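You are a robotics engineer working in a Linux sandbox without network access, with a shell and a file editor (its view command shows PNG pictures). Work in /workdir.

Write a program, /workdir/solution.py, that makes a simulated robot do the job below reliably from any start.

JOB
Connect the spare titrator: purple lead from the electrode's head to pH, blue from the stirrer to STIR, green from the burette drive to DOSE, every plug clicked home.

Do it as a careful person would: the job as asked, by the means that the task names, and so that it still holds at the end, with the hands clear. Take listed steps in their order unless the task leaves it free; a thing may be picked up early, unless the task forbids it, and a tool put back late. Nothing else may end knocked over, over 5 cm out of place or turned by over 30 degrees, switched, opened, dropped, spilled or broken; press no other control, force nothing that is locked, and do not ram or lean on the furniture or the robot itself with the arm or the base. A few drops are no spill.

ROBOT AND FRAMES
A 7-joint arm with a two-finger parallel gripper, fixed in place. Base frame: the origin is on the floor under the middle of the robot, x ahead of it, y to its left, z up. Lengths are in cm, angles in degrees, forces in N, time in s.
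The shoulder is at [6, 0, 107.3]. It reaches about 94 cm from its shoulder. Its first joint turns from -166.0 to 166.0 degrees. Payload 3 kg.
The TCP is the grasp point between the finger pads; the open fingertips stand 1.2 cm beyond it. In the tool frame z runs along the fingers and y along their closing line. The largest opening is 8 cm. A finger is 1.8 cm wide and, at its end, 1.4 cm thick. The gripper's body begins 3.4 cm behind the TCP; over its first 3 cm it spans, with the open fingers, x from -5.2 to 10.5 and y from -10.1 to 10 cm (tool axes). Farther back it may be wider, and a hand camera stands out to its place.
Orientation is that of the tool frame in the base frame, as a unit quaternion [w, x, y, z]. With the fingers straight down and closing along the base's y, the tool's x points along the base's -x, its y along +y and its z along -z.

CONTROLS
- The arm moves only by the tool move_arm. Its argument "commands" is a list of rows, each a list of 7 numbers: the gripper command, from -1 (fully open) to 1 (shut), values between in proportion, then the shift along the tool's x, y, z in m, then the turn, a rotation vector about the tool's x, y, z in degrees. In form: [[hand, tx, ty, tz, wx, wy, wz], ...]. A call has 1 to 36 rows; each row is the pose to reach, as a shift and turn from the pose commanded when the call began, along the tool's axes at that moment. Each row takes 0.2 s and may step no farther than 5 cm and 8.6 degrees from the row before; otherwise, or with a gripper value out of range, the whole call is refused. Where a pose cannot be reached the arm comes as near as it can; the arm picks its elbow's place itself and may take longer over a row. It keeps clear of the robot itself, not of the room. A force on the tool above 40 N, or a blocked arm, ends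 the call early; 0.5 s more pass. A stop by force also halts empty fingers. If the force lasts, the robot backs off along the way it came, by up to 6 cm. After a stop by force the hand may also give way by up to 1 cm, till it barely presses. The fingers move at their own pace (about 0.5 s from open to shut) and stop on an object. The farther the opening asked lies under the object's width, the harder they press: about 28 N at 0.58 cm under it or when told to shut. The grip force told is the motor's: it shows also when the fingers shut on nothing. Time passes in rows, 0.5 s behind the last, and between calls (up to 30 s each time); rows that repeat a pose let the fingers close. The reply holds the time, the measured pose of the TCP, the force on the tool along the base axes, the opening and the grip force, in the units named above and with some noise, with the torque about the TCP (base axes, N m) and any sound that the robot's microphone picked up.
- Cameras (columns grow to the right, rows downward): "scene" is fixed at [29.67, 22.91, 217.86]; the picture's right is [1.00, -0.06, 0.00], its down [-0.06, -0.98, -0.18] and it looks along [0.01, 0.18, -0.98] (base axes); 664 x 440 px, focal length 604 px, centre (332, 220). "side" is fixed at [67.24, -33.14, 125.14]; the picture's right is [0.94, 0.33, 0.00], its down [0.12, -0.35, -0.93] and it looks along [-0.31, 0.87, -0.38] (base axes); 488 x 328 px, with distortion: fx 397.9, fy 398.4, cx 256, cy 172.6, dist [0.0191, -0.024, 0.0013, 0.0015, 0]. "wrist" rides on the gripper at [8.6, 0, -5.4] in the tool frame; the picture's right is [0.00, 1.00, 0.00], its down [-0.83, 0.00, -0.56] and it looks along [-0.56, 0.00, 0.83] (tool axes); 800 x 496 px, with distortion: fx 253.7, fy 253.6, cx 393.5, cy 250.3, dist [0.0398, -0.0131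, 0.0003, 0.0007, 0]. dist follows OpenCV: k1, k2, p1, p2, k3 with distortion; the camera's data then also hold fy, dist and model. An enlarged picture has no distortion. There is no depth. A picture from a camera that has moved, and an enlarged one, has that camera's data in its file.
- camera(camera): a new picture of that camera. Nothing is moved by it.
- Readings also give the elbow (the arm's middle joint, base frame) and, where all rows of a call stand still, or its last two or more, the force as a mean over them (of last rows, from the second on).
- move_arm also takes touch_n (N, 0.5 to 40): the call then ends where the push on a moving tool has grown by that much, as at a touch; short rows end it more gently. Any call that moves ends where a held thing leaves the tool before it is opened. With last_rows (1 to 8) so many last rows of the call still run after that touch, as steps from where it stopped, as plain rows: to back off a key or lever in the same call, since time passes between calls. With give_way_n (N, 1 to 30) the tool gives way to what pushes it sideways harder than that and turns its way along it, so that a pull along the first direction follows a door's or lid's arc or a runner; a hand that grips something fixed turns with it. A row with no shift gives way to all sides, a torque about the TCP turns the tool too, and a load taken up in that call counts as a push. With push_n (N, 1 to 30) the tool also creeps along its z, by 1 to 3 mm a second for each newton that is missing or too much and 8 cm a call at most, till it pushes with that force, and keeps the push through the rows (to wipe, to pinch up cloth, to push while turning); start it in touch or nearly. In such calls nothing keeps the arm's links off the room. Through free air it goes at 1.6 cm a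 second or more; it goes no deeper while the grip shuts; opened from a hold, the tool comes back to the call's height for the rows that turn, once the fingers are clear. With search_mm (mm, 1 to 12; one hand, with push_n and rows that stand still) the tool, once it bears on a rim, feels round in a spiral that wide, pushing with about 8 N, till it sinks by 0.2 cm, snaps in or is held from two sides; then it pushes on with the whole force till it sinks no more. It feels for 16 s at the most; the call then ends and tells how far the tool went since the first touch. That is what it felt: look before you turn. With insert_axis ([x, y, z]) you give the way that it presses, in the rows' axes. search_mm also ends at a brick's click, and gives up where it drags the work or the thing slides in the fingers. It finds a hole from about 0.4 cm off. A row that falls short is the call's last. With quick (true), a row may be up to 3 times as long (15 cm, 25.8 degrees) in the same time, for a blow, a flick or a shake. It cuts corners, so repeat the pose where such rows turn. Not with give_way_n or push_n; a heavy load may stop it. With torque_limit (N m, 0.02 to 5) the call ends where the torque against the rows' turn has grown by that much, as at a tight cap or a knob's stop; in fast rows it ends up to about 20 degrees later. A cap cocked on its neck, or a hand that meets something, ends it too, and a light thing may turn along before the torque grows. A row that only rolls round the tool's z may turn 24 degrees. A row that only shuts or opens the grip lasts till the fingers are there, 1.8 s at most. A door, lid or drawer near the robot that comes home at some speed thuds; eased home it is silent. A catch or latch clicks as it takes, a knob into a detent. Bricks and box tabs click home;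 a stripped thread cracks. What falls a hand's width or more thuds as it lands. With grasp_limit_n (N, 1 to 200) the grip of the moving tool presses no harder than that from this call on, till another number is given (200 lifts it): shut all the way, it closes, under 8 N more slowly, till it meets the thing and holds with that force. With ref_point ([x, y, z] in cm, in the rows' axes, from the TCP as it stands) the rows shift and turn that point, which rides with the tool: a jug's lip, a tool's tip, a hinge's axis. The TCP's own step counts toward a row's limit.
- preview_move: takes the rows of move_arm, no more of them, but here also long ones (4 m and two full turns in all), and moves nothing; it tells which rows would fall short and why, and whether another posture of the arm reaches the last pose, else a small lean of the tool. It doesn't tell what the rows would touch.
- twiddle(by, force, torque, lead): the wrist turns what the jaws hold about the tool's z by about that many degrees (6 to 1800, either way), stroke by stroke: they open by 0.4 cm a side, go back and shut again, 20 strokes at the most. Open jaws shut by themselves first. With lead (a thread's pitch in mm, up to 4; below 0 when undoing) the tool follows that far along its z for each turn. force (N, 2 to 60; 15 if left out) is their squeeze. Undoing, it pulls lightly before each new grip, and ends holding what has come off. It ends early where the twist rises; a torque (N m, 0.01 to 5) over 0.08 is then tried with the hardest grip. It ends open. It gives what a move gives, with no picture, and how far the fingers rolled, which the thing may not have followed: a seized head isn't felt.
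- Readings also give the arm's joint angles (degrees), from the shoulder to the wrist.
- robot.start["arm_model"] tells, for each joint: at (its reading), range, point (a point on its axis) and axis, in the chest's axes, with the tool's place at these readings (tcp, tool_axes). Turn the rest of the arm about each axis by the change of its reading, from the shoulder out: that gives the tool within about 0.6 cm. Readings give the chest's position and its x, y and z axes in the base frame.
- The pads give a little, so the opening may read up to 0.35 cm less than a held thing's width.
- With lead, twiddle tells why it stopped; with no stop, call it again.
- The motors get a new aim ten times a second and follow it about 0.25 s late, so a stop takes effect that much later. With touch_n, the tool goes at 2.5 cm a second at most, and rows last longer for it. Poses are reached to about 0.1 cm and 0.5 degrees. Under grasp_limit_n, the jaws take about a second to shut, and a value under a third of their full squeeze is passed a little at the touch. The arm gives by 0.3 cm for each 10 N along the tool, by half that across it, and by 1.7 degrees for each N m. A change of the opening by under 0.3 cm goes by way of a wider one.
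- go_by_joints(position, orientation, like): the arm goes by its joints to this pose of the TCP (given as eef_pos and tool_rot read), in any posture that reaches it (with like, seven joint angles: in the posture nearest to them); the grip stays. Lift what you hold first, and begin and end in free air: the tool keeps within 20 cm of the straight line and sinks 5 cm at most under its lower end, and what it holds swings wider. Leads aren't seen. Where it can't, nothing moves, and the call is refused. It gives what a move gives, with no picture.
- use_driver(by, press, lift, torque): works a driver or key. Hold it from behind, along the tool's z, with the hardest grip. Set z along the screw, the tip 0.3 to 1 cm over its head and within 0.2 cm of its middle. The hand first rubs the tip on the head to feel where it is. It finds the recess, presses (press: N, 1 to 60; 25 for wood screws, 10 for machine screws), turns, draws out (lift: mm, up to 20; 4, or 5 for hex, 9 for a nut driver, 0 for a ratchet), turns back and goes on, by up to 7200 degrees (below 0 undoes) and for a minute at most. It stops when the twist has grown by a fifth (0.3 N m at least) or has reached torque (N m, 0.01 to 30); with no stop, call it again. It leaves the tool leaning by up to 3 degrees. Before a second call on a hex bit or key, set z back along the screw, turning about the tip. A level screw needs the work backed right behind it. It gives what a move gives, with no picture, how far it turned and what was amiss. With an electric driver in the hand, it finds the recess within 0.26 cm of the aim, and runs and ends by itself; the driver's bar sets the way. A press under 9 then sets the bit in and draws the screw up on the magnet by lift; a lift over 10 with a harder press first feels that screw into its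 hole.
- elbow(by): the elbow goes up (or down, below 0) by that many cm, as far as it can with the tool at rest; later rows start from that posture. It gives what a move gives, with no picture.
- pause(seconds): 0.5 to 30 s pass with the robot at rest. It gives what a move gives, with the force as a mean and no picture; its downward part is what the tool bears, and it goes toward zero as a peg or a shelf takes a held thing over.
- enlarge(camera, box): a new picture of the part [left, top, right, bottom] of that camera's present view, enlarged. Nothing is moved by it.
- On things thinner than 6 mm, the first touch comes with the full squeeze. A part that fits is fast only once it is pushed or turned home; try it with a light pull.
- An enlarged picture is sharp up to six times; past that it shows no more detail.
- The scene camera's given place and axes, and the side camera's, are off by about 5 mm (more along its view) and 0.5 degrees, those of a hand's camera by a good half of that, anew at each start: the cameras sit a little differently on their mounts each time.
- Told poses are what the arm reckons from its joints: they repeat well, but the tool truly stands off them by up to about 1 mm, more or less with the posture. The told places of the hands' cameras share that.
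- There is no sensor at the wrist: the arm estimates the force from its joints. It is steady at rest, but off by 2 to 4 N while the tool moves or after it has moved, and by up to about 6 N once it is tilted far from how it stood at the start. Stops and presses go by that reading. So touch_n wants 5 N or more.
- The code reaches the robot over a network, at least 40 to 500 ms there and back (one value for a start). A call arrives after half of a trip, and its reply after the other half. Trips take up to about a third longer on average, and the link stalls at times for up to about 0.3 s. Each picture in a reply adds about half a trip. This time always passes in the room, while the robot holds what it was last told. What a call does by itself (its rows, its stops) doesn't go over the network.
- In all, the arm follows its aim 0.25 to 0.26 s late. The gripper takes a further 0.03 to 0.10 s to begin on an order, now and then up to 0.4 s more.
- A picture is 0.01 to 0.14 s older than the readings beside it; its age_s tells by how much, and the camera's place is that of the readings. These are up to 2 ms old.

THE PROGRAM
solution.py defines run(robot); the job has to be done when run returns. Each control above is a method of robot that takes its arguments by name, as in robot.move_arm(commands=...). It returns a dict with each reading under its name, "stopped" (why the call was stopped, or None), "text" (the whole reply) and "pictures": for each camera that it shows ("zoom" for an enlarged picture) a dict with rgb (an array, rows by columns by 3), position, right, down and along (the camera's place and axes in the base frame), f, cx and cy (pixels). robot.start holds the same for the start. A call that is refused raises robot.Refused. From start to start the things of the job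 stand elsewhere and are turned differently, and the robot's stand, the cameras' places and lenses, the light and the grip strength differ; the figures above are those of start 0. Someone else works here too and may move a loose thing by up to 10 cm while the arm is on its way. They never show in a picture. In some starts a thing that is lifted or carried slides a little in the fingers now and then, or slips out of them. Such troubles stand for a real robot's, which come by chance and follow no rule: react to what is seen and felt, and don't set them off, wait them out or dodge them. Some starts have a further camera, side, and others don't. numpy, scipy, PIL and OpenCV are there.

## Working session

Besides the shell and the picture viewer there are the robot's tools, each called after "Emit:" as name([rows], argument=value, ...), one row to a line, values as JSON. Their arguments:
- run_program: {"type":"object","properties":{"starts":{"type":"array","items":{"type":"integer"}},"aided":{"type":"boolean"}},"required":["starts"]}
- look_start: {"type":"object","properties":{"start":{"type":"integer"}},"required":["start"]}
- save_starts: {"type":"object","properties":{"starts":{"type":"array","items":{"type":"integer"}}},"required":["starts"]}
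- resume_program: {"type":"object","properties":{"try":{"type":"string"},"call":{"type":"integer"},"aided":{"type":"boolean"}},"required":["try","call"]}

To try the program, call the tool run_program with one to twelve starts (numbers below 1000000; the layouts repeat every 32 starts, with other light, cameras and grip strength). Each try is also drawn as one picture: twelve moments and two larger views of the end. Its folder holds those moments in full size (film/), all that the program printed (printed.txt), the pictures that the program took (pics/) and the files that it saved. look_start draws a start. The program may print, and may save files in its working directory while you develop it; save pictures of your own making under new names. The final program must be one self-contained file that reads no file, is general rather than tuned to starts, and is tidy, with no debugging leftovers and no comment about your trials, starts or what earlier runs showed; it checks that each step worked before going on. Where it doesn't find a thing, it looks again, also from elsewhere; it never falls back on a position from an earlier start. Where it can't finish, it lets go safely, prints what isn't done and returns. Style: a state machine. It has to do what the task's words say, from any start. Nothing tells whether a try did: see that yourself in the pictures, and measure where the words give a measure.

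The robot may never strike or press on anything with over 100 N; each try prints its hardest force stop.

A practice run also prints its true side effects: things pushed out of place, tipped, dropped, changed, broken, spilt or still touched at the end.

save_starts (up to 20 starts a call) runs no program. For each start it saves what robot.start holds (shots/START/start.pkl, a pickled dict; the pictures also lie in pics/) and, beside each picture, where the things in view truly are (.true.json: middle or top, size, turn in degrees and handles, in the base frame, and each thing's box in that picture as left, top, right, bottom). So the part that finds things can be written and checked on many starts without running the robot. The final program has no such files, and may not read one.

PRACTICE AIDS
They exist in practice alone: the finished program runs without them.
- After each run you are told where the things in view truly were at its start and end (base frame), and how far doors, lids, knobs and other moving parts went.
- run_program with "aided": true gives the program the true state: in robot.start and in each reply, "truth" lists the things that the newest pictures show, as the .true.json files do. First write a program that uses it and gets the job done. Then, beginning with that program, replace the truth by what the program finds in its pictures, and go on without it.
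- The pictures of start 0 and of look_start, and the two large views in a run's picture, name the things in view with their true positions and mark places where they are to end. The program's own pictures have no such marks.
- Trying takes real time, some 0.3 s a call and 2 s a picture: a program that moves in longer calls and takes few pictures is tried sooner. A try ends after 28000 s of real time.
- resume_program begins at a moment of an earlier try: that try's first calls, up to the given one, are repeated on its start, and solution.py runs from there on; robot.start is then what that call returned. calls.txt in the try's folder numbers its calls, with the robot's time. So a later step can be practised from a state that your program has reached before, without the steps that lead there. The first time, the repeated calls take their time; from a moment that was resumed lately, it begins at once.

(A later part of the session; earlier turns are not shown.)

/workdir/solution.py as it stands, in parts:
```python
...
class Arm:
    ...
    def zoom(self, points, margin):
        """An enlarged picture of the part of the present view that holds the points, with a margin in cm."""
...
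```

Emit:
resume_program(try="080_start284", call=133)

```text
start 284: the program ran to its end; ended at 321 s after 62 calls; force stops 0; side effects: none; picture: runs/083_start284/film.png
truly, at the start (base frame, cm): green lead middle [54.5, 16.2, 74.3]; green plug middle [53.4, 38.6, 74.6], turned 2.0 degrees; green plug middle [55.3, -6.2, 74.6], turned -178.0 degrees; blue lead middle [59.8, 26.9, 74.4]; blue plug middle [55.8, 49.1, 74.7], turned 8.0 degrees; blue plug middle [68.7, 6.5, 74.7], turned -140.0 degrees; purple lead middle [61.9, 11.3, 74.3]; purple plug middle [61.9, 35.7, 74.7], turned 0.0 degrees; purple plug middle [60.5, -13.2, 74.7], turned 178.0 degrees
truly, at the end (base frame, cm): green lead middle [54.3, 16.2, 74.3]; green plug middle [53.4, 38.6, 74.6], turned 2.0 degrees; green plug middle [55.3, -6.3, 74.6], turned -174.0 degrees; blue lead middle [60.8, 28.4, 77.3]; blue plug middle [69.0, 38.5, 79.0], turned 87.0 degrees; blue plug middle [69.0, 16.0, 79.0], turned 91.0 degrees; purple lead middle [68.7, 31.8, 84.8]; purple plug middle [75.8, 38.5, 94.5], turned 6.0 degrees; purple plug middle [68.8, 21.0, 79.0], turned -90.0 degrees; tin middle [65.8, -28.0, 74.8], turned -75.0 degrees; green case middle [57.3, -28.0, 74.8], turned -96.0 degrees
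truly, parts that move: mailer left inner wall turns from 90 (shut) to 0 (open) degrees: 0 at the start, 0 to 0 on the way, 0 at the end; mailer left wall top turns from 90 (shut) to 0 (open) degrees: 0 at the start, 0 to 0 on the way, 0 at the end; mailer left outer wall turns from 90 (shut) to 0 (open) degrees: 0 at the start, 0 to 0 on the way, 0 at the end; mailer left back ear turns from 90 (shut) to 0 (open) degrees: 0 at the start, 0 to 0 on the way, 0 at the end; mailer left front ear turns from 90 (shut) to 0 (open) degrees: -0 at the start, -0 to -0 on the way, -0 at the end
mvb@124 mvb@140 rakb@147 OK | rive@175 cpu 7 MB 209 plugged [1, 1, 1, 1, 0, 0]
```

```bash
cd /workdir; d=$(ls -d runs/083_*); grep -E "^(measure|rake)|plan_spot|plan_rake|plan_tow" $d/trace.txt | cut -c1-150; cp old/final_079.py solution.py
```

```text
measure @115 STIR blue u-7.52 v14.59 z0.65 h-133
     plan_spot blue u-7.49 v14.65 z0.69 h-133 -> u-5.89 v13.57 z0.65 h-87
measure @131 STIR blue u-6.50 v14.99 z0.65 h-135
     plan_spot blue u-6.46 v15.05 z0.72 h-135 -> u-3.89 v14.00 z0.65 h-90
     plan_rake plug u-4.57 v15.33 z0.65 h-140 -> op 0.0 u0.98 v7.83 z1.62 h0 => u0.98 v12.83 z1.62 h0
rake @147 STIR blue u-4.57 v15.33 z0.65 h-140
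measure @154 STIR blue u-8.07 v14.74 z0.64 h-132
```

```bash
cd /workdir; cat src/[1-8]*.py > solution.py; python3 -m py_compile solution.py; awk 'length>120{print FNR": "length}' solution.py; grep -n -i -E "open\(|pickle|trial|truth|debug|todo" solution.py; md5sum solution.py; cp solution.py old/final_084.py; cp -r src old/src_084
```

```text
cf7a420238e64c82a5abefde134b7b88  solution.py
```

Emit:
run_program(starts=[288,289,290,291,292,293,294,295])

```text
start 288: the program ran to its end; ended at 325 s after 196 calls; force stops 0; side effects: none; picture: runs/084_start288/film.png
truly, at the start (base frame, cm): green lead middle [39.6, 42.4, 74.3]; green plug middle [22.2, 56.5, 74.6], turned 50.0 degrees; green plug middle [56.8, 27.9, 74.6], turned -130.0 degrees; blue lead middle [33.4, 53.9, 74.3]; blue plug middle [18.0, 70.3, 74.7], turned 47.0 degrees; blue plug middle [48.7, 37.3, 74.7], turned -137.0 degrees; purple lead middle [35.6, 51.5, 74.4]; purple plug middle [15.6, 65.4, 74.7], turned 46.0 degrees; purple plug middle [55.8, 37.7, 74.7], turned -125.0 degrees; white flask middle [62.0, 7.2, 74.9], turned -37.0 degrees; green case middle [67.4, 13.6, 74.8], turned -51.0 degrees
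truly, at the end (base frame, cm): green lead middle [44.8, 38.0, 76.4]; green plug middle [47.9, 49.3, 79.0], turned -45.0 degrees; green plug middle [60.3, 37.0, 79.0], turned -45.0 degrees; blue lead middle [31.6, 52.2, 76.5]; blue plug middle [28.6, 68.9, 79.0], turned -45.0 degrees; blue plug middle [44.5, 53.0, 79.0], turned -45.0 degrees; purple lead middle [33.8, 64.4, 86.6]; purple plug middle [33.4, 73.8, 94.5], turned -166.0 degrees; purple plug middle [40.8, 56.4, 78.9], turned -44.0 degrees; green case middle [67.4, 13.6, 74.8], turned -51.0 degrees; tin middle [73.4, 19.7, 74.8], turned -30.0 degrees
truly, parts that move: mailer left inner wall turns from 90 (shut) to 0 (open) degrees: 0 at the start, 0 to 0 on the way, 0 at the end; mailer left wall top turns from 90 (shut) to 0 (open) degrees: 0 at the start, 0 to 0 on the way, 0 at the end; mailer left outer wall turns from 90 (shut) to 0 (open) degrees: 0 at the start, 0 to 0 on the way, 0 at the end; mailer left back ear turns from 90 (shut) to 0 (open) degrees: 0 at the start, 0 to 0 on the way, 0 at the end

start 289: the program ran to its end; ended at 288 s after 199 calls; force stops 0; side effects: none; picture: runs/084_start289/film.png
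truly, at the start (base frame, cm): green lead middle [29.4, 43.1, 74.3]; green plug middle [12.5, 57.9, 74.6], turned 48.0 degrees; green plug middle [46.0, 28.0, 74.6], turned -132.0 degrees; blue lead middle [27.7, 56.7, 74.3]; blue plug middle [12.2, 73.2, 74.7], turned 41.0 degrees; blue plug middle [41.2, 38.8, 74.7], turned -154.0 degrees; purple lead middle [33.4, 41.7, 74.5]; purple plug middle [18.2, 59.5, 74.7], turned 17.0 degrees; purple plug middle [53.0, 27.9, 74.7], turned -129.0 degrees
truly, at the end (base frame, cm): green lead middle [37.7, 38.1, 76.3]; green plug middle [40.8, 49.3, 79.0], turned -45.0 degrees; green plug middle [53.2, 37.0, 79.0], turned -45.0 degrees; blue lead middle [24.6, 52.1, 76.5]; blue plug middle [21.6, 68.9, 79.0], turned -45.0 degrees; blue plug middle [37.5, 53.0, 79.0], turned -44.0 degrees; purple lead middle [26.1, 66.2, 85.5]; purple plug middle [26.3, 73.7, 94.5], turned 16.0 degrees; purple plug middle [33.8, 56.4, 79.0], turned -45.0 degrees; green case middle [60.3, 13.7, 74.8], turned -51.0 degrees; tin middle [66.3, 19.7, 74.8], turned -30.0 degrees
truly, parts that move: mailer left inner wall turns from 90 (shut) to 0 (open) degrees: 0 at the start, 0 to 0 on the way, 0 at the end; mailer left wall top turns from 90 (shut) to 0 (open) degrees: 0 at the start, 0 to 0 on the way, 0 at the end; mailer left outer wall turns from 90 (shut) to 0 (open) degrees: 0 at the start, 0 to 0 on the way, 0 at the end; mailer left back ear turns from 90 (shut) to 0 (open) degrees: 0 at the start, 0 to 0 on the way, 0 at the end; mailer left front ear turns from 90 (shut) to 0 (open) degrees: -0 at the start, -0 to -0 on the way, -0 at the end

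start 290: the program ran to its end; ended at 290 s after 202 calls; force stops 0; side effects: none; picture: runs/084_start290/film.png
truly, at the start (base frame, cm): green lead middle [33.6, 40.7, 74.3]; green plug middle [17.8, 56.7, 74.6], turned 44.0 degrees; green plug middle [49.0, 24.4, 74.6], turned -136.0 degrees; blue lead middle [36.4, 50.7, 74.4]; blue plug middle [24.8, 70.0, 74.7], turned 36.0 degrees; blue plug middle [41.8, 29.3, 74.7], turned -180.0 degrees; purple lead middle [39.6, 45.3, 74.3]; purple plug middle [23.7, 64.0, 74.7], turned 40.0 degrees; purple plug middle [55.0, 26.3, 74.7], turned -141.0 degrees
truly, at the end (base frame, cm): green lead middle [46.2, 35.1, 76.5]; green plug middle [47.9, 49.3, 79.0], turned -45.0 degrees; green plug middle [60.3, 36.9, 79.0], turned -45.0 degrees; blue lead middle [30.8, 55.8, 77.1]; blue plug middle [28.6, 69.0, 79.0], turned 134.0 degrees; blue plug middle [44.5, 53.0, 78.9], turned 136.0 degrees; purple lead middle [33.2, 64.8, 84.8]; purple plug middle [33.4, 73.8, 94.5], turned 20.0 degrees; purple plug middle [40.8, 56.4, 79.0], turned -45.0 degrees; green case middle [67.4, 13.6, 74.8], turned -51.0 degrees; tin middle [73.4, 19.7, 74.8], turned -30.0 degrees
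truly, parts that move: mailer left inner wall turns from 90 (shut) to 0 (open) degrees: 0 at the start, 0 to 0 on the way, 0 at the end; mailer left wall top turns from 90 (shut) to 0 (open) degrees: 0 at the start, 0 to 0 on the way, 0 at the end; mailer left outer wall turns from 90 (shut) to 0 (open) degrees: 0 at the start, 0 to 0 on the way, 0 at the end; mailer left front ear turns from 90 (shut) to 0 (open) degrees: -0 at the start, -0 to -0 on the way, -0 at the end; mailer left back ear turns from 90 (shut) to 0 (open) degrees: 0 at the start, 0 to 0 on the way, 0 at the end

start 291: the program ran to its end; ended at 294 s after 219 calls; force stops 0; side effects: none; picture: runs/084_start291/film.png
truly, at the start (base frame, cm): green lead middle [39.7, 43.3, 74.3]; green plug middle [23.0, 58.3, 74.6], turned 48.0 degrees; green plug middle [56.2, 28.1, 74.6], turned -132.0 degrees; blue lead middle [43.6, 52.5, 74.6]; blue plug middle [25.7, 66.5, 74.7], turned -126.0 degrees; blue plug middle [62.6, 40.1, 74.7], turned 58.0 degrees; purple lead middle [50.7, 45.4, 74.5]; purple plug middle [35.0, 64.2, 74.7], turned -136.0 degrees; purple plug middle [67.9, 28.6, 74.7], turned 55.0 degrees; white flask middle [69.1, 7.2, 74.9], turned -37.0 degrees
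truly, at the end (base frame, cm): green lead middle [53.3, 35.0, 76.5]; green plug middle [55.0, 49.3, 79.0], turned -45.0 degrees; green plug middle [67.4, 36.9, 79.0], turned -45.0 degrees; blue lead middle [36.3, 53.7, 76.2]; blue plug middle [35.7, 68.9, 79.0], turned 135.0 degrees; blue plug middle [51.6, 53.0, 79.0], turned 136.0 degrees; purple lead middle [40.9, 62.7, 88.1]; purple plug middle [40.5, 73.7, 94.5], turned -77.0 degrees; purple plug middle [47.9, 56.4, 79.0], turned 135.0 degrees; green case middle [74.5, 13.6, 74.8], turned -51.0 degrees; tin middle [80.5, 19.7, 74.8], turned -30.0 degrees
truly, parts that move: mailer left inner wall turns from 90 (shut) to 0 (open) degrees: 0 at the start, 0 to 0 on the way, 0 at the end; mailer left outer wall turns from 90 (shut) to 0 (open) degrees: 0 at the start, 0 to 0 on the way, 0 at the end; mailer left back ear turns from 90 (shut) to 0 (open) degrees: 0 at the start, 0 to 0 on the way, 0 at the end; mailer left front ear turns from 90 (shut) to 0 (open) degrees: -0 at the start, -0 to -0 on the way, -0 at the end; mailer left wall top turns from 90 (shut) to 0 (open) degrees: 0 at the start, 0 to 0 on the way, 0 at the end

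start 292: the program ran to its end; ended at 304 s after 209 calls; force stops 0; side effects: none; picture: runs/084_start292/film.png
truly, at the start (base frame, cm): green lead middle [38.4, 34.0, 74.3]; green plug middle [21.8, 49.1, 74.6], turned 47.0 degrees; green plug middle [54.7, 18.5, 74.6], turned -133.0 degrees; blue lead middle [32.7, 52.3, 74.3]; blue plug middle [19.3, 70.6, 74.7], turned 35.0 degrees; blue plug middle [45.7, 33.7, 74.7], turned -145.0 degrees; purple lead middle [42.9, 41.1, 74.3]; purple plug middle [27.1, 59.7, 74.7], turned 40.0 degrees; purple plug middle [58.4, 22.1, 74.7], turned -140.0 degrees
truly, at the end (base frame, cm): green lead middle [44.8, 30.9, 76.4]; green plug middle [47.9, 42.3, 79.0], turned -45.0 degrees; green plug middle [60.3, 29.9, 79.0], turned -45.0 degrees; blue lead middle [31.8, 45.1, 76.5]; blue plug middle [28.6, 61.9, 79.0], turned -45.0 degrees; blue plug middle [44.5, 45.9, 79.0], turned -44.0 degrees; purple lead middle [33.6, 58.2, 85.8]; purple plug middle [33.4, 66.7, 94.5], turned 15.0 degrees; purple plug middle [40.8, 49.3, 79.0], turned -45.0 degrees; green case middle [67.4, 6.6, 74.8], turned -51.0 degrees; tin middle [73.4, 12.6, 74.8], turned -30.0 degrees
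truly, parts that move: mailer left inner wall turns from 90 (shut) to 0 (open) degrees: 0 at the start, 0 to 0 on the way, 0 at the end; mailer left outer wall turns from 90 (shut) to 0 (open) degrees: 0 at the start, 0 to 0 on the way, 0 at the end; mailer left back ear turns from 90 (shut) to 0 (open) degrees: 0 at the start, 0 to 0 on the way, 0 at the end; mailer left front ear turns from 90 (shut) to 0 (open) degrees: -0 at the start, -0 to -0 on the way, -0 at the end; mailer left wall top turns from 90 (shut) to 0 (open) degrees: 0 at the start, 0 to 0 on the way, 0 at the end

start 293: the program ran to its end; ended at 296 s after 193 calls; force stops 0; side effects: none; picture: runs/084_start293/film.png
truly, at the start (base frame, cm): green lead middle [36.6, 28.1, 74.3]; green plug middle [20.1, 43.3, 74.7], turned 47.0 degrees; green plug middle [52.9, 12.7, 74.6], turned -133.0 degrees; blue lead middle [26.9, 37.2, 74.3]; blue plug middle [13.0, 55.2, 74.7], turned 37.0 degrees; blue plug middle [40.4, 19.0, 74.7], turned -143.0 degrees; purple lead middle [33.4, 46.5, 74.3]; purple plug middle [16.4, 64.1, 74.7], turned 43.0 degrees; purple plug middle [50.1, 28.6, 74.7], turned -137.0 degrees
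truly, at the end (base frame, cm): green lead middle [41.2, 27.6, 76.3]; green plug middle [44.4, 38.7, 79.0], turned -45.0 degrees; green plug middle [56.8, 26.3, 79.0], turned -45.0 degrees; blue lead middle [28.0, 41.6, 76.4]; blue plug middle [25.1, 58.3, 79.0], turned -45.0 degrees; blue plug middle [41.0, 42.4, 79.0], turned -45.0 degrees; purple lead middle [30.2, 53.8, 86.4]; purple plug middle [29.9, 63.2, 94.5], turned -152.0 degrees; purple plug middle [37.3, 45.8, 79.0], turned -45.0 degrees; green case middle [63.9, 3.0, 74.8], turned -51.0 degrees; tin middle [69.9, 9.1, 74.8], turned -30.0 degrees
truly, parts that move: mailer left inner wall turns from 90 (shut) to 0 (open) degrees: 0 at the start, 0 to 0 on the way, 0 at the end; mailer left wall top turns from 90 (shut) to 0 (open) degrees: 0 at the start, 0 to 0 on the way, 0 at the end; mailer left outer wall turns from 90 (shut) to 0 (open) degrees: 0 at the start, 0 to 0 on the way, 0 at the end; mailer left front ear turns from 90 (shut) to 0 (open) degrees: -0 at the start, -0 to -0 on the way, -0 at the end; mailer left back ear turns from 90 (shut) to 0 (open) degrees: 0 at the start, 0 to 0 on the way, 0 at the end

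start 294: the program ran to its end; ended at 373 s after 254 calls; force stops 0; side effects: none; picture: runs/084_start294/film.png
truly, at the start (base frame, cm): green lead middle [41.4, 43.3, 74.3]; green plug middle [25.2, 58.9, 74.6], turned 46.0 degrees; green plug middle [57.3, 27.5, 74.6], turned -134.0 degrees; blue lead middle [36.3, 54.9, 74.3]; blue plug middle [18.8, 69.4, 74.7], turned 50.0 degrees; blue plug middle [53.5, 40.1, 74.7], turned -130.0 degrees; purple lead middle [49.3, 46.8, 74.3]; purple plug middle [31.4, 63.5, 74.7], turned 46.0 degrees; purple plug middle [66.9, 29.8, 74.7], turned -134.0 degrees
truly, at the end (base frame, cm): green lead middle [51.8, 38.2, 76.4]; green plug middle [55.0, 49.3, 79.0], turned -45.0 degrees; green plug middle [67.4, 36.9, 79.0], turned -45.0 degrees; blue lead middle [38.2, 52.4, 77.0]; blue plug middle [35.7, 68.9, 79.0], turned 136.0 degrees; blue plug middle [51.6, 53.0, 79.0], turned 135.0 degrees; purple lead middle [39.5, 66.7, 84.9]; purple plug middle [40.5, 73.7, 94.5], turned -29.0 degrees; purple plug middle [47.9, 56.4, 78.9], turned -45.0 degrees; green case middle [74.5, 13.7, 74.8], turned -51.0 degrees; tin middle [80.5, 19.7, 74.8], turned -30.0 degrees
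truly, parts that move: mailer left inner wall turns from 90 (shut) to 0 (open) degrees: 0 at the start, 0 to 0 on the way, 0 at the end; mailer left wall top turns from 90 (shut) to 0 (open) degrees: 0 at the start, 0 to 0 on the way, 0 at the end; mailer left outer wall turns from 90 (shut) to 0 (open) degrees: 0 at the start, 0 to 0 on the way, 0 at the end; mailer left back ear turns from 90 (shut) to 0 (open) degrees: 0 at the start, 0 to 0 on the way, 0 at the end

start 295: the program ran to its end; ended at 368 s after 219 calls; force stops 1, the hardest at 40 N; side effects: none; picture: runs/084_start295/film.png
truly, at the start (base frame, cm): green lead middle [43.7, 39.0, 74.3]; green plug middle [27.2, 54.3, 74.6], turned 47.0 degrees; green plug middle [59.8, 23.4, 74.6], turned -133.0 degrees; blue lead middle [42.1, 59.6, 74.3]; blue plug middle [25.0, 74.3, 74.7], turned 52.0 degrees; blue plug middle [59.8, 45.8, 74.7], turned -127.0 degrees; purple lead middle [51.4, 50.1, 74.4]; purple plug middle [29.8, 59.2, 74.7], turned 84.0 degrees; purple plug middle [69.4, 33.9, 74.7], turned -134.0 degrees
truly, at the end (base frame, cm): green lead middle [53.3, 35.0, 76.5]; green plug middle [55.0, 49.3, 79.0], turned -45.0 degrees; green plug middle [67.4, 36.9, 79.0], turned -45.0 degrees; blue lead middle [36.2, 53.8, 76.2]; blue plug middle [35.7, 68.9, 79.0], turned 134.0 degrees; blue plug middle [51.6, 53.0, 78.9], turned 137.0 degrees; purple lead middle [40.8, 66.0, 85.8]; purple plug middle [40.5, 73.7, 94.5], turned -77.0 degrees; purple plug middle [47.9, 56.4, 79.0], turned -45.0 degrees; green case middle [74.5, 13.7, 74.8], turned -51.0 degrees; tin middle [80.5, 19.7, 74.8], turned -30.0 degrees
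truly, parts that move: mailer left inner wall turns from 90 (shut) to 0 (open) degrees: 0 at the start, 0 to 0 on the way, 0 at the end; mailer left wall top turns from 90 (shut) to 0 (open) degrees: 0 at the start, 0 to 0 on the way, 0 at the end; mailer left outer wall turns from 90 (shut) to 0 (open) degrees: 0 at the start, 0 to 0 on the way, 0 at the end; mailer left back ear turns from 90 (shut) to 0 (open) degrees: 0 at the start, 0 to 0 on the way, 0 at the end; mailer left front ear turns from 90 (shut) to 0 (open) degrees: -0 at the start, -0 to -0 on the way, -0 at the end
```

Emit:
run_program(starts=[296,297,298,299,300,301,302,303])

```text
start 296: the program ran to its end; ended at 346 s after 197 calls; force stops 0; side effects: none; picture: runs/085_start296/film.png
truly, at the start (base frame, cm): green lead middle [32.1, 23.1, 74.3]; green plug middle [17.3, 39.9, 74.6], turned 41.0 degrees; green plug middle [46.6, 5.9, 74.6], turned -139.0 degrees; blue lead middle [32.7, 42.2, 74.3]; blue plug middle [17.8, 59.3, 74.7], turned 41.0 degrees; blue plug middle [47.4, 24.9, 74.7], turned -139.0 degrees; purple lead middle [34.5, 29.3, 74.3]; purple plug middle [18.1, 47.4, 74.7], turned 41.0 degrees; purple plug middle [50.5, 10.8, 74.7], turned -139.0 degrees; square titrant bottle middle [7.6, 62.1, 78.4], turned -45.0 degrees; head thumb nut middle [0.9, 56.8, 74.8], turned -45.0 degrees; vent filter middle [13.4, 68.8, 76.8], turned -45.0 degrees; head thumb nut middle [-3.3, 61.0, 74.8], turned -45.0 degrees; valve lever middle [9.5, 71.2, 76.3], turned -45.0 degrees; green hose union middle [7.1, 75.0, 77.0], turned -45.0 degrees; head plate middle [-1.4, 71.5, 75.8], turned -45.0 degrees
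truly, at the end (base frame, cm): green lead middle [41.2, 20.4, 76.4]; green plug middle [44.3, 31.7, 79.0], turned -45.0 degrees; green plug middle [56.8, 19.3, 79.0], turned -45.0 degrees; blue lead middle [28.0, 34.5, 76.5]; blue plug middle [25.1, 51.3, 79.0], turned -45.0 degrees; blue plug middle [41.0, 35.4, 79.0], turned -44.0 degrees; purple lead middle [29.7, 47.6, 85.5]; purple plug middle [29.9, 56.1, 94.5], turned -60.0 degrees; purple plug middle [37.3, 38.7, 79.0], turned -45.0 degrees; green case middle [63.9, -4.0, 74.8], turned -51.0 degrees; tin middle [69.9, 2.0, 74.8], turned -30.0 degrees
truly, parts that move: mailer left inner wall turns from 90 (shut) to 0 (open) degrees: 0 at the start, 0 to 0 on the way, 0 at the end; mailer left wall top turns from 90 (shut) to 0 (open) degrees: 0 at the start, 0 to 0 on the way, 0 at the end; mailer left outer wall turns from 90 (shut) to 0 (open) degrees: 0 at the start, 0 to 0 on the way, 0 at the end; mailer left front ear turns from 90 (shut) to 0 (open) degrees: -0 at the start, -0 to -0 on the way, -0 at the end; mailer left back ear turns from 90 (shut) to 0 (open) degrees: 0 at the start, 0 to 0 on the way, 0 at the end

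start 297: the program ran to its end; ended at 288 s after 198 calls; force stops 0; side effects: none; picture: runs/085_start297/film.png
truly, at the start (base frame, cm): green lead middle [43.1, 52.3, 74.3]; green plug middle [26.5, 67.3, 74.6], turned 45.0 degrees; green plug middle [59.9, 37.4, 74.6], turned -133.0 degrees; blue lead middle [46.3, 42.3, 74.3]; blue plug middle [26.8, 54.0, 74.7], turned 54.0 degrees; blue plug middle [65.5, 30.1, 74.7], turned -123.0 degrees; purple lead middle [45.0, 41.8, 74.4]; purple plug middle [30.1, 61.0, 74.7], turned 44.0 degrees; purple plug middle [60.4, 22.9, 74.7], turned -133.0 degrees
truly, at the end (base frame, cm): green lead middle [48.3, 34.6, 76.4]; green plug middle [51.4, 45.8, 79.0], turned -45.0 degrees; green plug middle [63.8, 33.4, 79.0], turned -45.0 degrees; blue lead middle [35.1, 48.6, 76.4]; blue plug middle [32.2, 65.4, 79.0], turned -45.0 degrees; blue plug middle [48.1, 49.5, 79.0], turned -44.0 degrees; purple lead middle [36.7, 62.5, 85.4]; purple plug middle [37.0, 70.2, 94.5], turned 17.0 degrees; purple plug middle [44.4, 52.9, 78.9], turned -45.0 degrees; green case middle [70.9, 10.1, 74.8], turned -51.0 degrees; tin middle [76.9, 16.1, 74.8], turned -30.0 degrees
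truly, parts that move: mailer left inner wall turns from 90 (shut) to 0 (open) degrees: 0 at the start, 0 to 0 on the way, 0 at the end; mailer left wall top turns from 90 (shut) to 0 (open) degrees: 0 at the start, 0 to 0 on the way, 0 at the end; mailer left outer wall turns from 90 (shut) to 0 (open) degrees: 0 at the start, 0 to 0 on the way, 0 at the end; mailer left back ear turns from 90 (shut) to 0 (open) degrees: 0 at the start, 0 to 0 on the way, 0 at the end; mailer left front ear turns from 90 (shut) to 0 (open) degrees: -0 at the start, -0 to -0 on the way, -0 at the end

start 298: the program ran to its end; ended at 277 s after 178 calls; force stops 0; side effects: none; picture: runs/085_start298/film.png
truly, at the start (base frame, cm): green lead middle [49.7, 4.0, 74.3]; green plug middle [47.7, 26.3, 74.6], turned 5.0 degrees; green plug middle [51.3, -18.4, 74.6], turned -175.0 degrees; blue lead middle [55.4, 18.9, 74.3]; blue plug middle [55.0, 41.6, 74.7], turned 0.0 degrees; blue plug middle [55.3, -3.8, 74.7], turned -180.0 degrees; purple lead middle [59.1, 7.4, 74.3]; purple plug middle [58.1, 31.8, 74.7], turned 2.0 degrees; purple plug middle [59.5, -17.1, 74.7], turned -178.0 degrees
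truly, at the end (base frame, cm): green lead middle [53.6, 0.4, 76.3]; green plug middle [63.7, 6.0, 79.0], turned -90.0 degrees; green plug middle [63.7, -11.5, 79.0], turned -91.0 degrees; blue lead middle [54.2, 19.6, 76.4]; blue plug middle [64.0, 33.5, 79.0], turned -90.0 degrees; blue plug middle [64.0, 11.0, 79.0], turned -90.0 degrees; purple lead middle [65.1, 28.0, 85.8]; purple plug middle [70.8, 33.5, 94.5], turned -31.0 degrees; purple plug middle [63.8, 16.0, 79.0], turned -89.0 degrees; green case middle [52.3, -33.0, 74.8], turned -96.0 degrees; tin middle [60.8, -33.0, 74.8], turned -75.0 degrees
truly, parts that move: mailer left inner wall turns from 90 (shut) to 0 (open) degrees: 0 at the start, 0 to 0 on the way, 0 at the end; mailer left wall top turns from 90 (shut) to 0 (open) degrees: 0 at the start, 0 to 0 on the way, 0 at the end; mailer left outer wall turns from 90 (shut) to 0 (open) degrees: 0 at the start, 0 to 0 on the way, 0 at the end; mailer left back ear turns from 90 (shut) to 0 (open) degrees: 0 at the start, 0 to 0 on the way, 0 at the end; mailer left front ear turns from 90 (shut) to 0 (open) degrees: -0 at the start, -0 to -0 on the way, -0 at the end

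start 299: the program ran to its end; ended at 287 s after 205 calls; force stops 0; side effects: none; picture: runs/085_start299/film.png
truly, at the start (base frame, cm): green lead middle [44.3, 1.4, 74.3]; green plug middle [42.8, 23.8, 74.6], turned 3.0 degrees; green plug middle [45.3, -21.0, 74.6], turned -177.0 degrees; blue lead middle [55.0, 12.0, 74.3]; blue plug middle [61.0, 33.9, 74.7], turned -16.0 degrees; blue plug middle [48.5, -9.8, 74.7], turned 164.0 degrees; purple lead middle [55.8, -2.5, 74.3]; purple plug middle [57.3, 21.9, 74.7], turned -3.0 degrees; purple plug middle [53.9, -26.9, 74.7], turned 176.0 degrees
truly, at the end (base frame, cm): green lead middle [47.7, -11.2, 76.6]; green plug middle [58.7, -4.0, 79.0], turned -90.0 degrees; green plug middle [58.7, -21.5, 79.0], turned -90.0 degrees; blue lead middle [50.5, 7.5, 78.3]; blue plug middle [58.9, 23.4, 79.0], turned -88.0 degrees; blue plug middle [59.0, 1.0, 79.0], turned -89.0 degrees; purple lead middle [59.4, 18.3, 84.8]; purple plug middle [65.8, 23.5, 94.5], turned -28.0 degrees; purple plug middle [58.8, 6.0, 79.0], turned -90.0 degrees; green case middle [47.3, -43.0, 74.8], turned -96.0 degrees; tin middle [55.8, -43.0, 74.8], turned -75.0 degrees
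truly, parts that move: mailer left inner wall turns from 90 (shut) to 0 (open) degrees: 0 at the start, 0 to 0 on the way, 0 at the end; mailer left wall top turns from 90 (shut) to 0 (open) degrees: 0 at the start, 0 to 0 on the way, 0 at the end; mailer left outer wall turns from 90 (shut) to 0 (open) degrees: 0 at the start, 0 to 0 on the way, 0 at the end; mailer left back ear turns from 90 (shut) to 0 (open) degrees: 0 at the start, 0 to 0 on the way, 0 at the end; mailer left front ear turns from 90 (shut) to 0 (open) degrees: -0 at the start, -0 to -0 on the way, -0 at the end

start 300: the program ran to its end; ended at 243 s after 177 calls; force stops 0; side effects: none; picture: runs/085_start300/film.png
truly, at the start (base frame, cm): green lead middle [43.5, 34.4, 74.3]; green plug middle [28.1, 50.7, 74.6], turned 43.0 degrees; green plug middle [58.5, 17.7, 74.6], turned -137.0 degrees; blue lead middle [39.6, 54.6, 74.3]; blue plug middle [20.7, 67.0, 74.7], turned 56.0 degrees; blue plug middle [58.4, 41.8, 74.7], turned -124.0 degrees; purple lead middle [45.8, 40.5, 74.3]; purple plug middle [29.9, 59.1, 74.7], turned 40.0 degrees; purple plug middle [61.3, 21.6, 74.7], turned -140.0 degrees; white flask middle [65.6, 3.6, 74.9], turned -37.0 degrees
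truly, at the end (base frame, cm): green lead middle [48.3, 34.6, 76.4]; green plug middle [51.4, 45.8, 79.0], turned -45.0 degrees; green plug middle [63.8, 33.4, 79.0], turned -46.0 degrees; blue lead middle [35.2, 48.6, 76.5]; blue plug middle [32.2, 65.4, 79.0], turned -45.0 degrees; blue plug middle [48.1, 49.5, 79.0], turned -44.0 degrees; purple lead middle [37.1, 62.4, 85.7]; purple plug middle [37.0, 70.2, 94.5], turned -24.0 degrees; purple plug middle [44.4, 52.9, 79.0], turned -45.0 degrees; green case middle [70.9, 10.1, 74.8], turned -51.0 degrees
truly, parts that move: mailer left inner wall turns from 90 (shut) to 0 (open) degrees: 0 at the start, 0 to 0 on the way, 0 at the end; mailer left wall top turns from 90 (shut) to 0 (open) degrees: 0 at the start, 0 to 0 on the way, 0 at the end; mailer left outer wall turns from 90 (shut) to 0 (open) degrees: 0 at the start, 0 to 0 on the way, 0 at the end; mailer left back ear turns from 90 (shut) to 0 (open) degrees: 0 at the start, 0 to 0 on the way, 0 at the end; mailer left front ear turns from 90 (shut) to 0 (open) degrees: -0 at the start, -0 to -0 on the way, -0 at the end

start 301: the program ran to its end; ended at 323 s after 197 calls; force stops 0; side effects: none; picture: runs/085_start301/film.png
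truly, at the start (base frame, cm): green lead middle [39.9, 38.3, 74.3]; green plug middle [22.8, 52.8, 74.6], turned 49.0 degrees; green plug middle [56.9, 23.6, 74.6], turned -131.0 degrees; blue lead middle [31.9, 48.0, 74.3]; blue plug middle [13.3, 61.0, 74.7], turned 54.0 degrees; blue plug middle [50.1, 34.4, 74.7], turned -126.0 degrees; purple lead middle [38.5, 53.3, 74.3]; purple plug middle [19.1, 68.2, 74.7], turned 52.0 degrees; purple plug middle [57.5, 37.9, 74.7], turned -128.0 degrees
truly, at the end (base frame, cm): green lead middle [48.3, 34.7, 76.3]; green plug middle [51.4, 45.8, 79.0], turned -45.0 degrees; green plug middle [63.8, 33.4, 79.0], turned -45.0 degrees; blue lead middle [35.1, 48.6, 76.5]; blue plug middle [32.2, 65.4, 79.0], turned -45.0 degrees; blue plug middle [48.1, 49.5, 79.0], turned -45.0 degrees; purple lead middle [37.4, 60.9, 86.7]; purple plug middle [37.0, 70.2, 94.5], turned 177.0 degrees; purple plug middle [44.4, 52.9, 79.0], turned -45.0 degrees; green case middle [70.9, 10.1, 74.8], turned -51.0 degrees; tin middle [76.9, 16.1, 74.8], turned -30.0 degrees
truly, parts that move: mailer left inner wall turns from 90 (shut) to 0 (open) degrees: 0 at the start, 0 to 0 on the way, 0 at the end; mailer left wall top turns from 90 (shut) to 0 (open) degrees: 0 at the start, 0 to 0 on the way, 0 at the end; mailer left outer wall turns from 90 (shut) to 0 (open) degrees: 0 at the start, 0 to 0 on the way, 0 at the end; mailer left front ear turns from 90 (shut) to 0 (open) degrees: -0 at the start, -0 to -0 on the way, -0 at the end; mailer left back ear turns from 90 (shut) to 0 (open) degrees: 0 at the start, 0 to 0 on the way, 0 at the end

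start 302: the program ran to its end; ended at 273 s after 189 calls; force stops 0; side effects: none; picture: runs/085_start302/film.png
truly, at the start (base frame, cm): green lead middle [44.5, 5.9, 74.3]; green plug middle [42.3, 27.8, 74.6], turned 16.0 degrees; green plug middle [42.7, -16.5, 74.6], turned 174.0 degrees; blue lead middle [48.5, 22.0, 74.4]; blue plug middle [48.9, 44.4, 74.7], turned 9.0 degrees; blue plug middle [46.5, -0.5, 74.7], turned -178.0 degrees; purple lead middle [51.7, 13.8, 74.3]; purple plug middle [46.1, 37.6, 74.7], turned 15.0 degrees; purple plug middle [56.3, -10.2, 74.7], turned -168.0 degrees; white flask middle [38.9, -33.8, 74.9], turned -82.0 degrees; green case middle [47.3, -33.0, 74.8], turned -96.0 degrees
truly, at the end (base frame, cm): green lead middle [47.4, -2.9, 76.5]; green plug middle [58.8, 6.0, 79.0], turned -90.0 degrees; green plug middle [58.7, -11.5, 79.0], turned -90.0 degrees; blue lead middle [50.5, 21.4, 77.8]; blue plug middle [59.0, 33.5, 79.0], turned 89.0 degrees; blue plug middle [59.0, 11.0, 79.0], turned 90.0 degrees; purple lead middle [58.4, 26.9, 85.8]; purple plug middle [65.8, 33.5, 94.5], turned -135.0 degrees; purple plug middle [58.8, 16.0, 79.0], turned -90.0 degrees; green case middle [47.3, -33.0, 74.8], turned -96.0 degrees; tin middle [55.8, -33.0, 74.8], turned -75.0 degrees
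truly, parts that move: mailer left inner wall turns from 90 (shut) to 0 (open) degrees: 0 at the start, 0 to 0 on the way, 0 at the end; mailer left wall top turns from 90 (shut) to 0 (open) degrees: 0 at the start, 0 to 0 on the way, 0 at the end; mailer left outer wall turns from 90 (shut) to 0 (open) degrees: 0 at the start, 0 to 0 on the way, 0 at the end; mailer left front ear turns from 90 (shut) to 0 (open) degrees: -0 at the start, -0 to -0 on the way, -0 at the end; mailer left back ear turns from 90 (shut) to 0 (open) degrees: 0 at the start, 0 to 0 on the way, 0 at the end

start 303: the program ran to its end; ended at 304 s after 197 calls; force stops 0; side effects: none; picture: runs/085_start303/film.png
truly, at the start (base frame, cm): green lead middle [29.6, 30.7, 74.3]; green plug middle [14.1, 47.0, 74.6], turned 43.0 degrees; green plug middle [44.8, 14.2, 74.6], turned -137.0 degrees; blue lead middle [28.4, 40.6, 74.3]; blue plug middle [11.3, 55.5, 74.7], turned 48.0 degrees; blue plug middle [45.2, 25.4, 74.7], turned -132.0 degrees; purple lead middle [42.4, 36.5, 74.3]; purple plug middle [26.0, 54.7, 74.7], turned 41.0 degrees; purple plug middle [58.3, 17.9, 74.7], turned -139.0 degrees; white flask middle [58.5, -3.5, 74.9], turned -37.0 degrees; green case middle [63.9, 3.0, 74.8], turned -51.0 degrees
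truly, at the end (base frame, cm): green lead middle [41.3, 27.4, 76.3]; green plug middle [44.4, 38.7, 79.0], turned -45.0 degrees; green plug middle [56.8, 26.3, 79.0], turned -45.0 degrees; blue lead middle [28.3, 41.4, 76.6]; blue plug middle [25.1, 58.3, 79.0], turned -45.0 degrees; blue plug middle [41.0, 42.4, 79.0], turned -45.0 degrees; purple lead middle [32.5, 51.6, 85.0]; purple plug middle [29.9, 63.1, 94.5], turned 67.0 degrees; purple plug middle [37.3, 45.8, 79.0], turned -45.0 degrees; green case middle [63.9, 3.0, 74.8], turned -51.0 degrees; tin middle [69.9, 9.1, 74.8], turned -30.0 degrees
truly, parts that move: mailer left inner wall turns from 90 (shut) to 0 (open) degrees: 0 at the start, 0 to 0 on the way, 0 at the end; mailer left wall top turns from 90 (shut) to 0 (open) degrees: 0 at the start, 0 to 0 on the way, 0 at the end; mailer left outer wall turns from 90 (shut) to 0 (open) degrees: 0 at the start, 0 to 0 on the way, 0 at the end; mailer left back ear turns from 90 (shut) to 0 (open) degrees: 0 at the start, 0 to 0 on the way, 0 at the end
```

```bash
cd /workdir; md5sum solution.py runs/08[45]_*/solution.py | cut -c1-32 | sort | uniq -c; cat runs/08[45]_*/printed.txt | wc -c; python3 - <<'E'
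import glob,cv2,numpy as np
rows=[]
for d in sorted(glob.glob('runs/084_*')+glob.glob('runs/085_*')):
    fs=sorted(glob.glob(d+'/pics/*zoom.png'))[-6:]
    ims=[cv2.resize(cv2.imread(f),(130,81),interpolation=cv2.INTER_AREA)[::-1,::-1].copy() for f in fs]
    cv2.putText(ims[0],d[-3:],(2,12),0,.45,(0,0,255),1); rows.append(np.hstack(ims))
cv2.imwrite('view/a.png',np.hstack([np.vstack(rows[:8]),np.full((648,10,3),255,np.uint8),np.vstack(rows[8:])]))
E
```

```text
     17 cf7a420238e64c82a5abefde134b7b88
0
```

View /workdir/view/a.png

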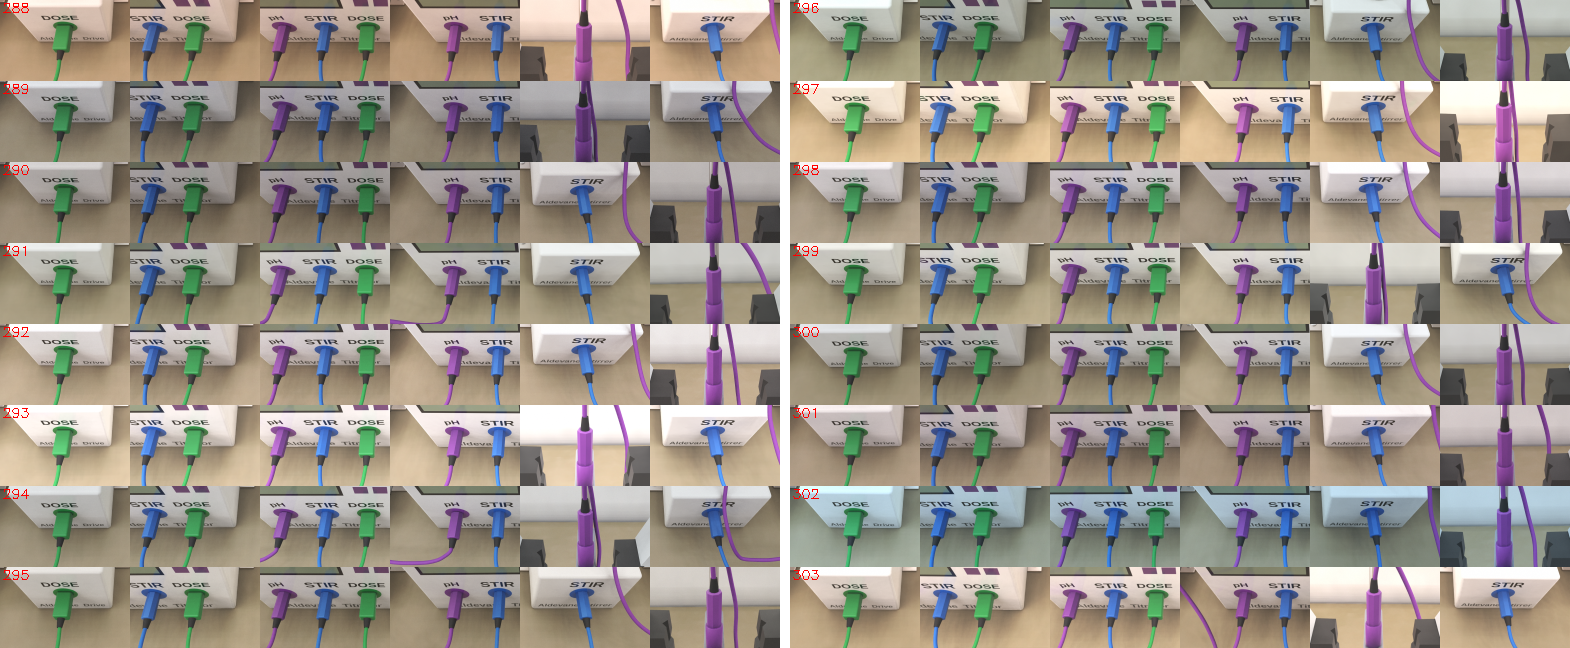

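View /workdir/runs/084_start295/film.png

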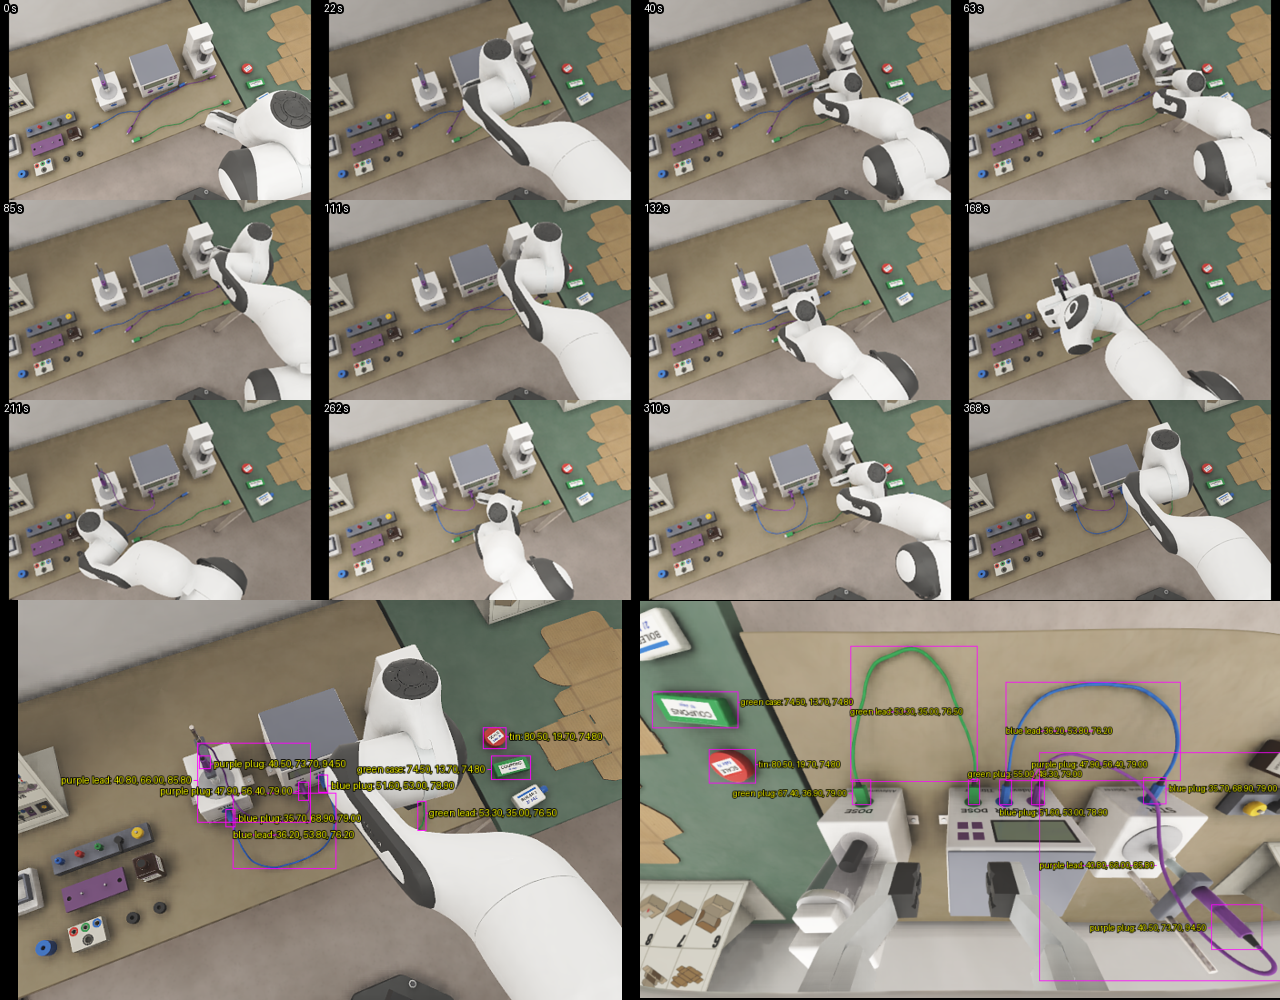

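```bash
cd /workdir && md5sum solution.py old/final_084.py && python3 -c "import ast;ast.parse(open('solution.py').read());print('parses')" && wc -l solution.py && grep -nE "open\(|truth|pickle|imwrite|\.save\(" solution.py || true
```

```text
cf7a420238e64c82a5abefde134b7b88  solution.py
cf7a420238e64c82a5abefde134b7b88  old/final_084.py
parses
1885 solution.py
```

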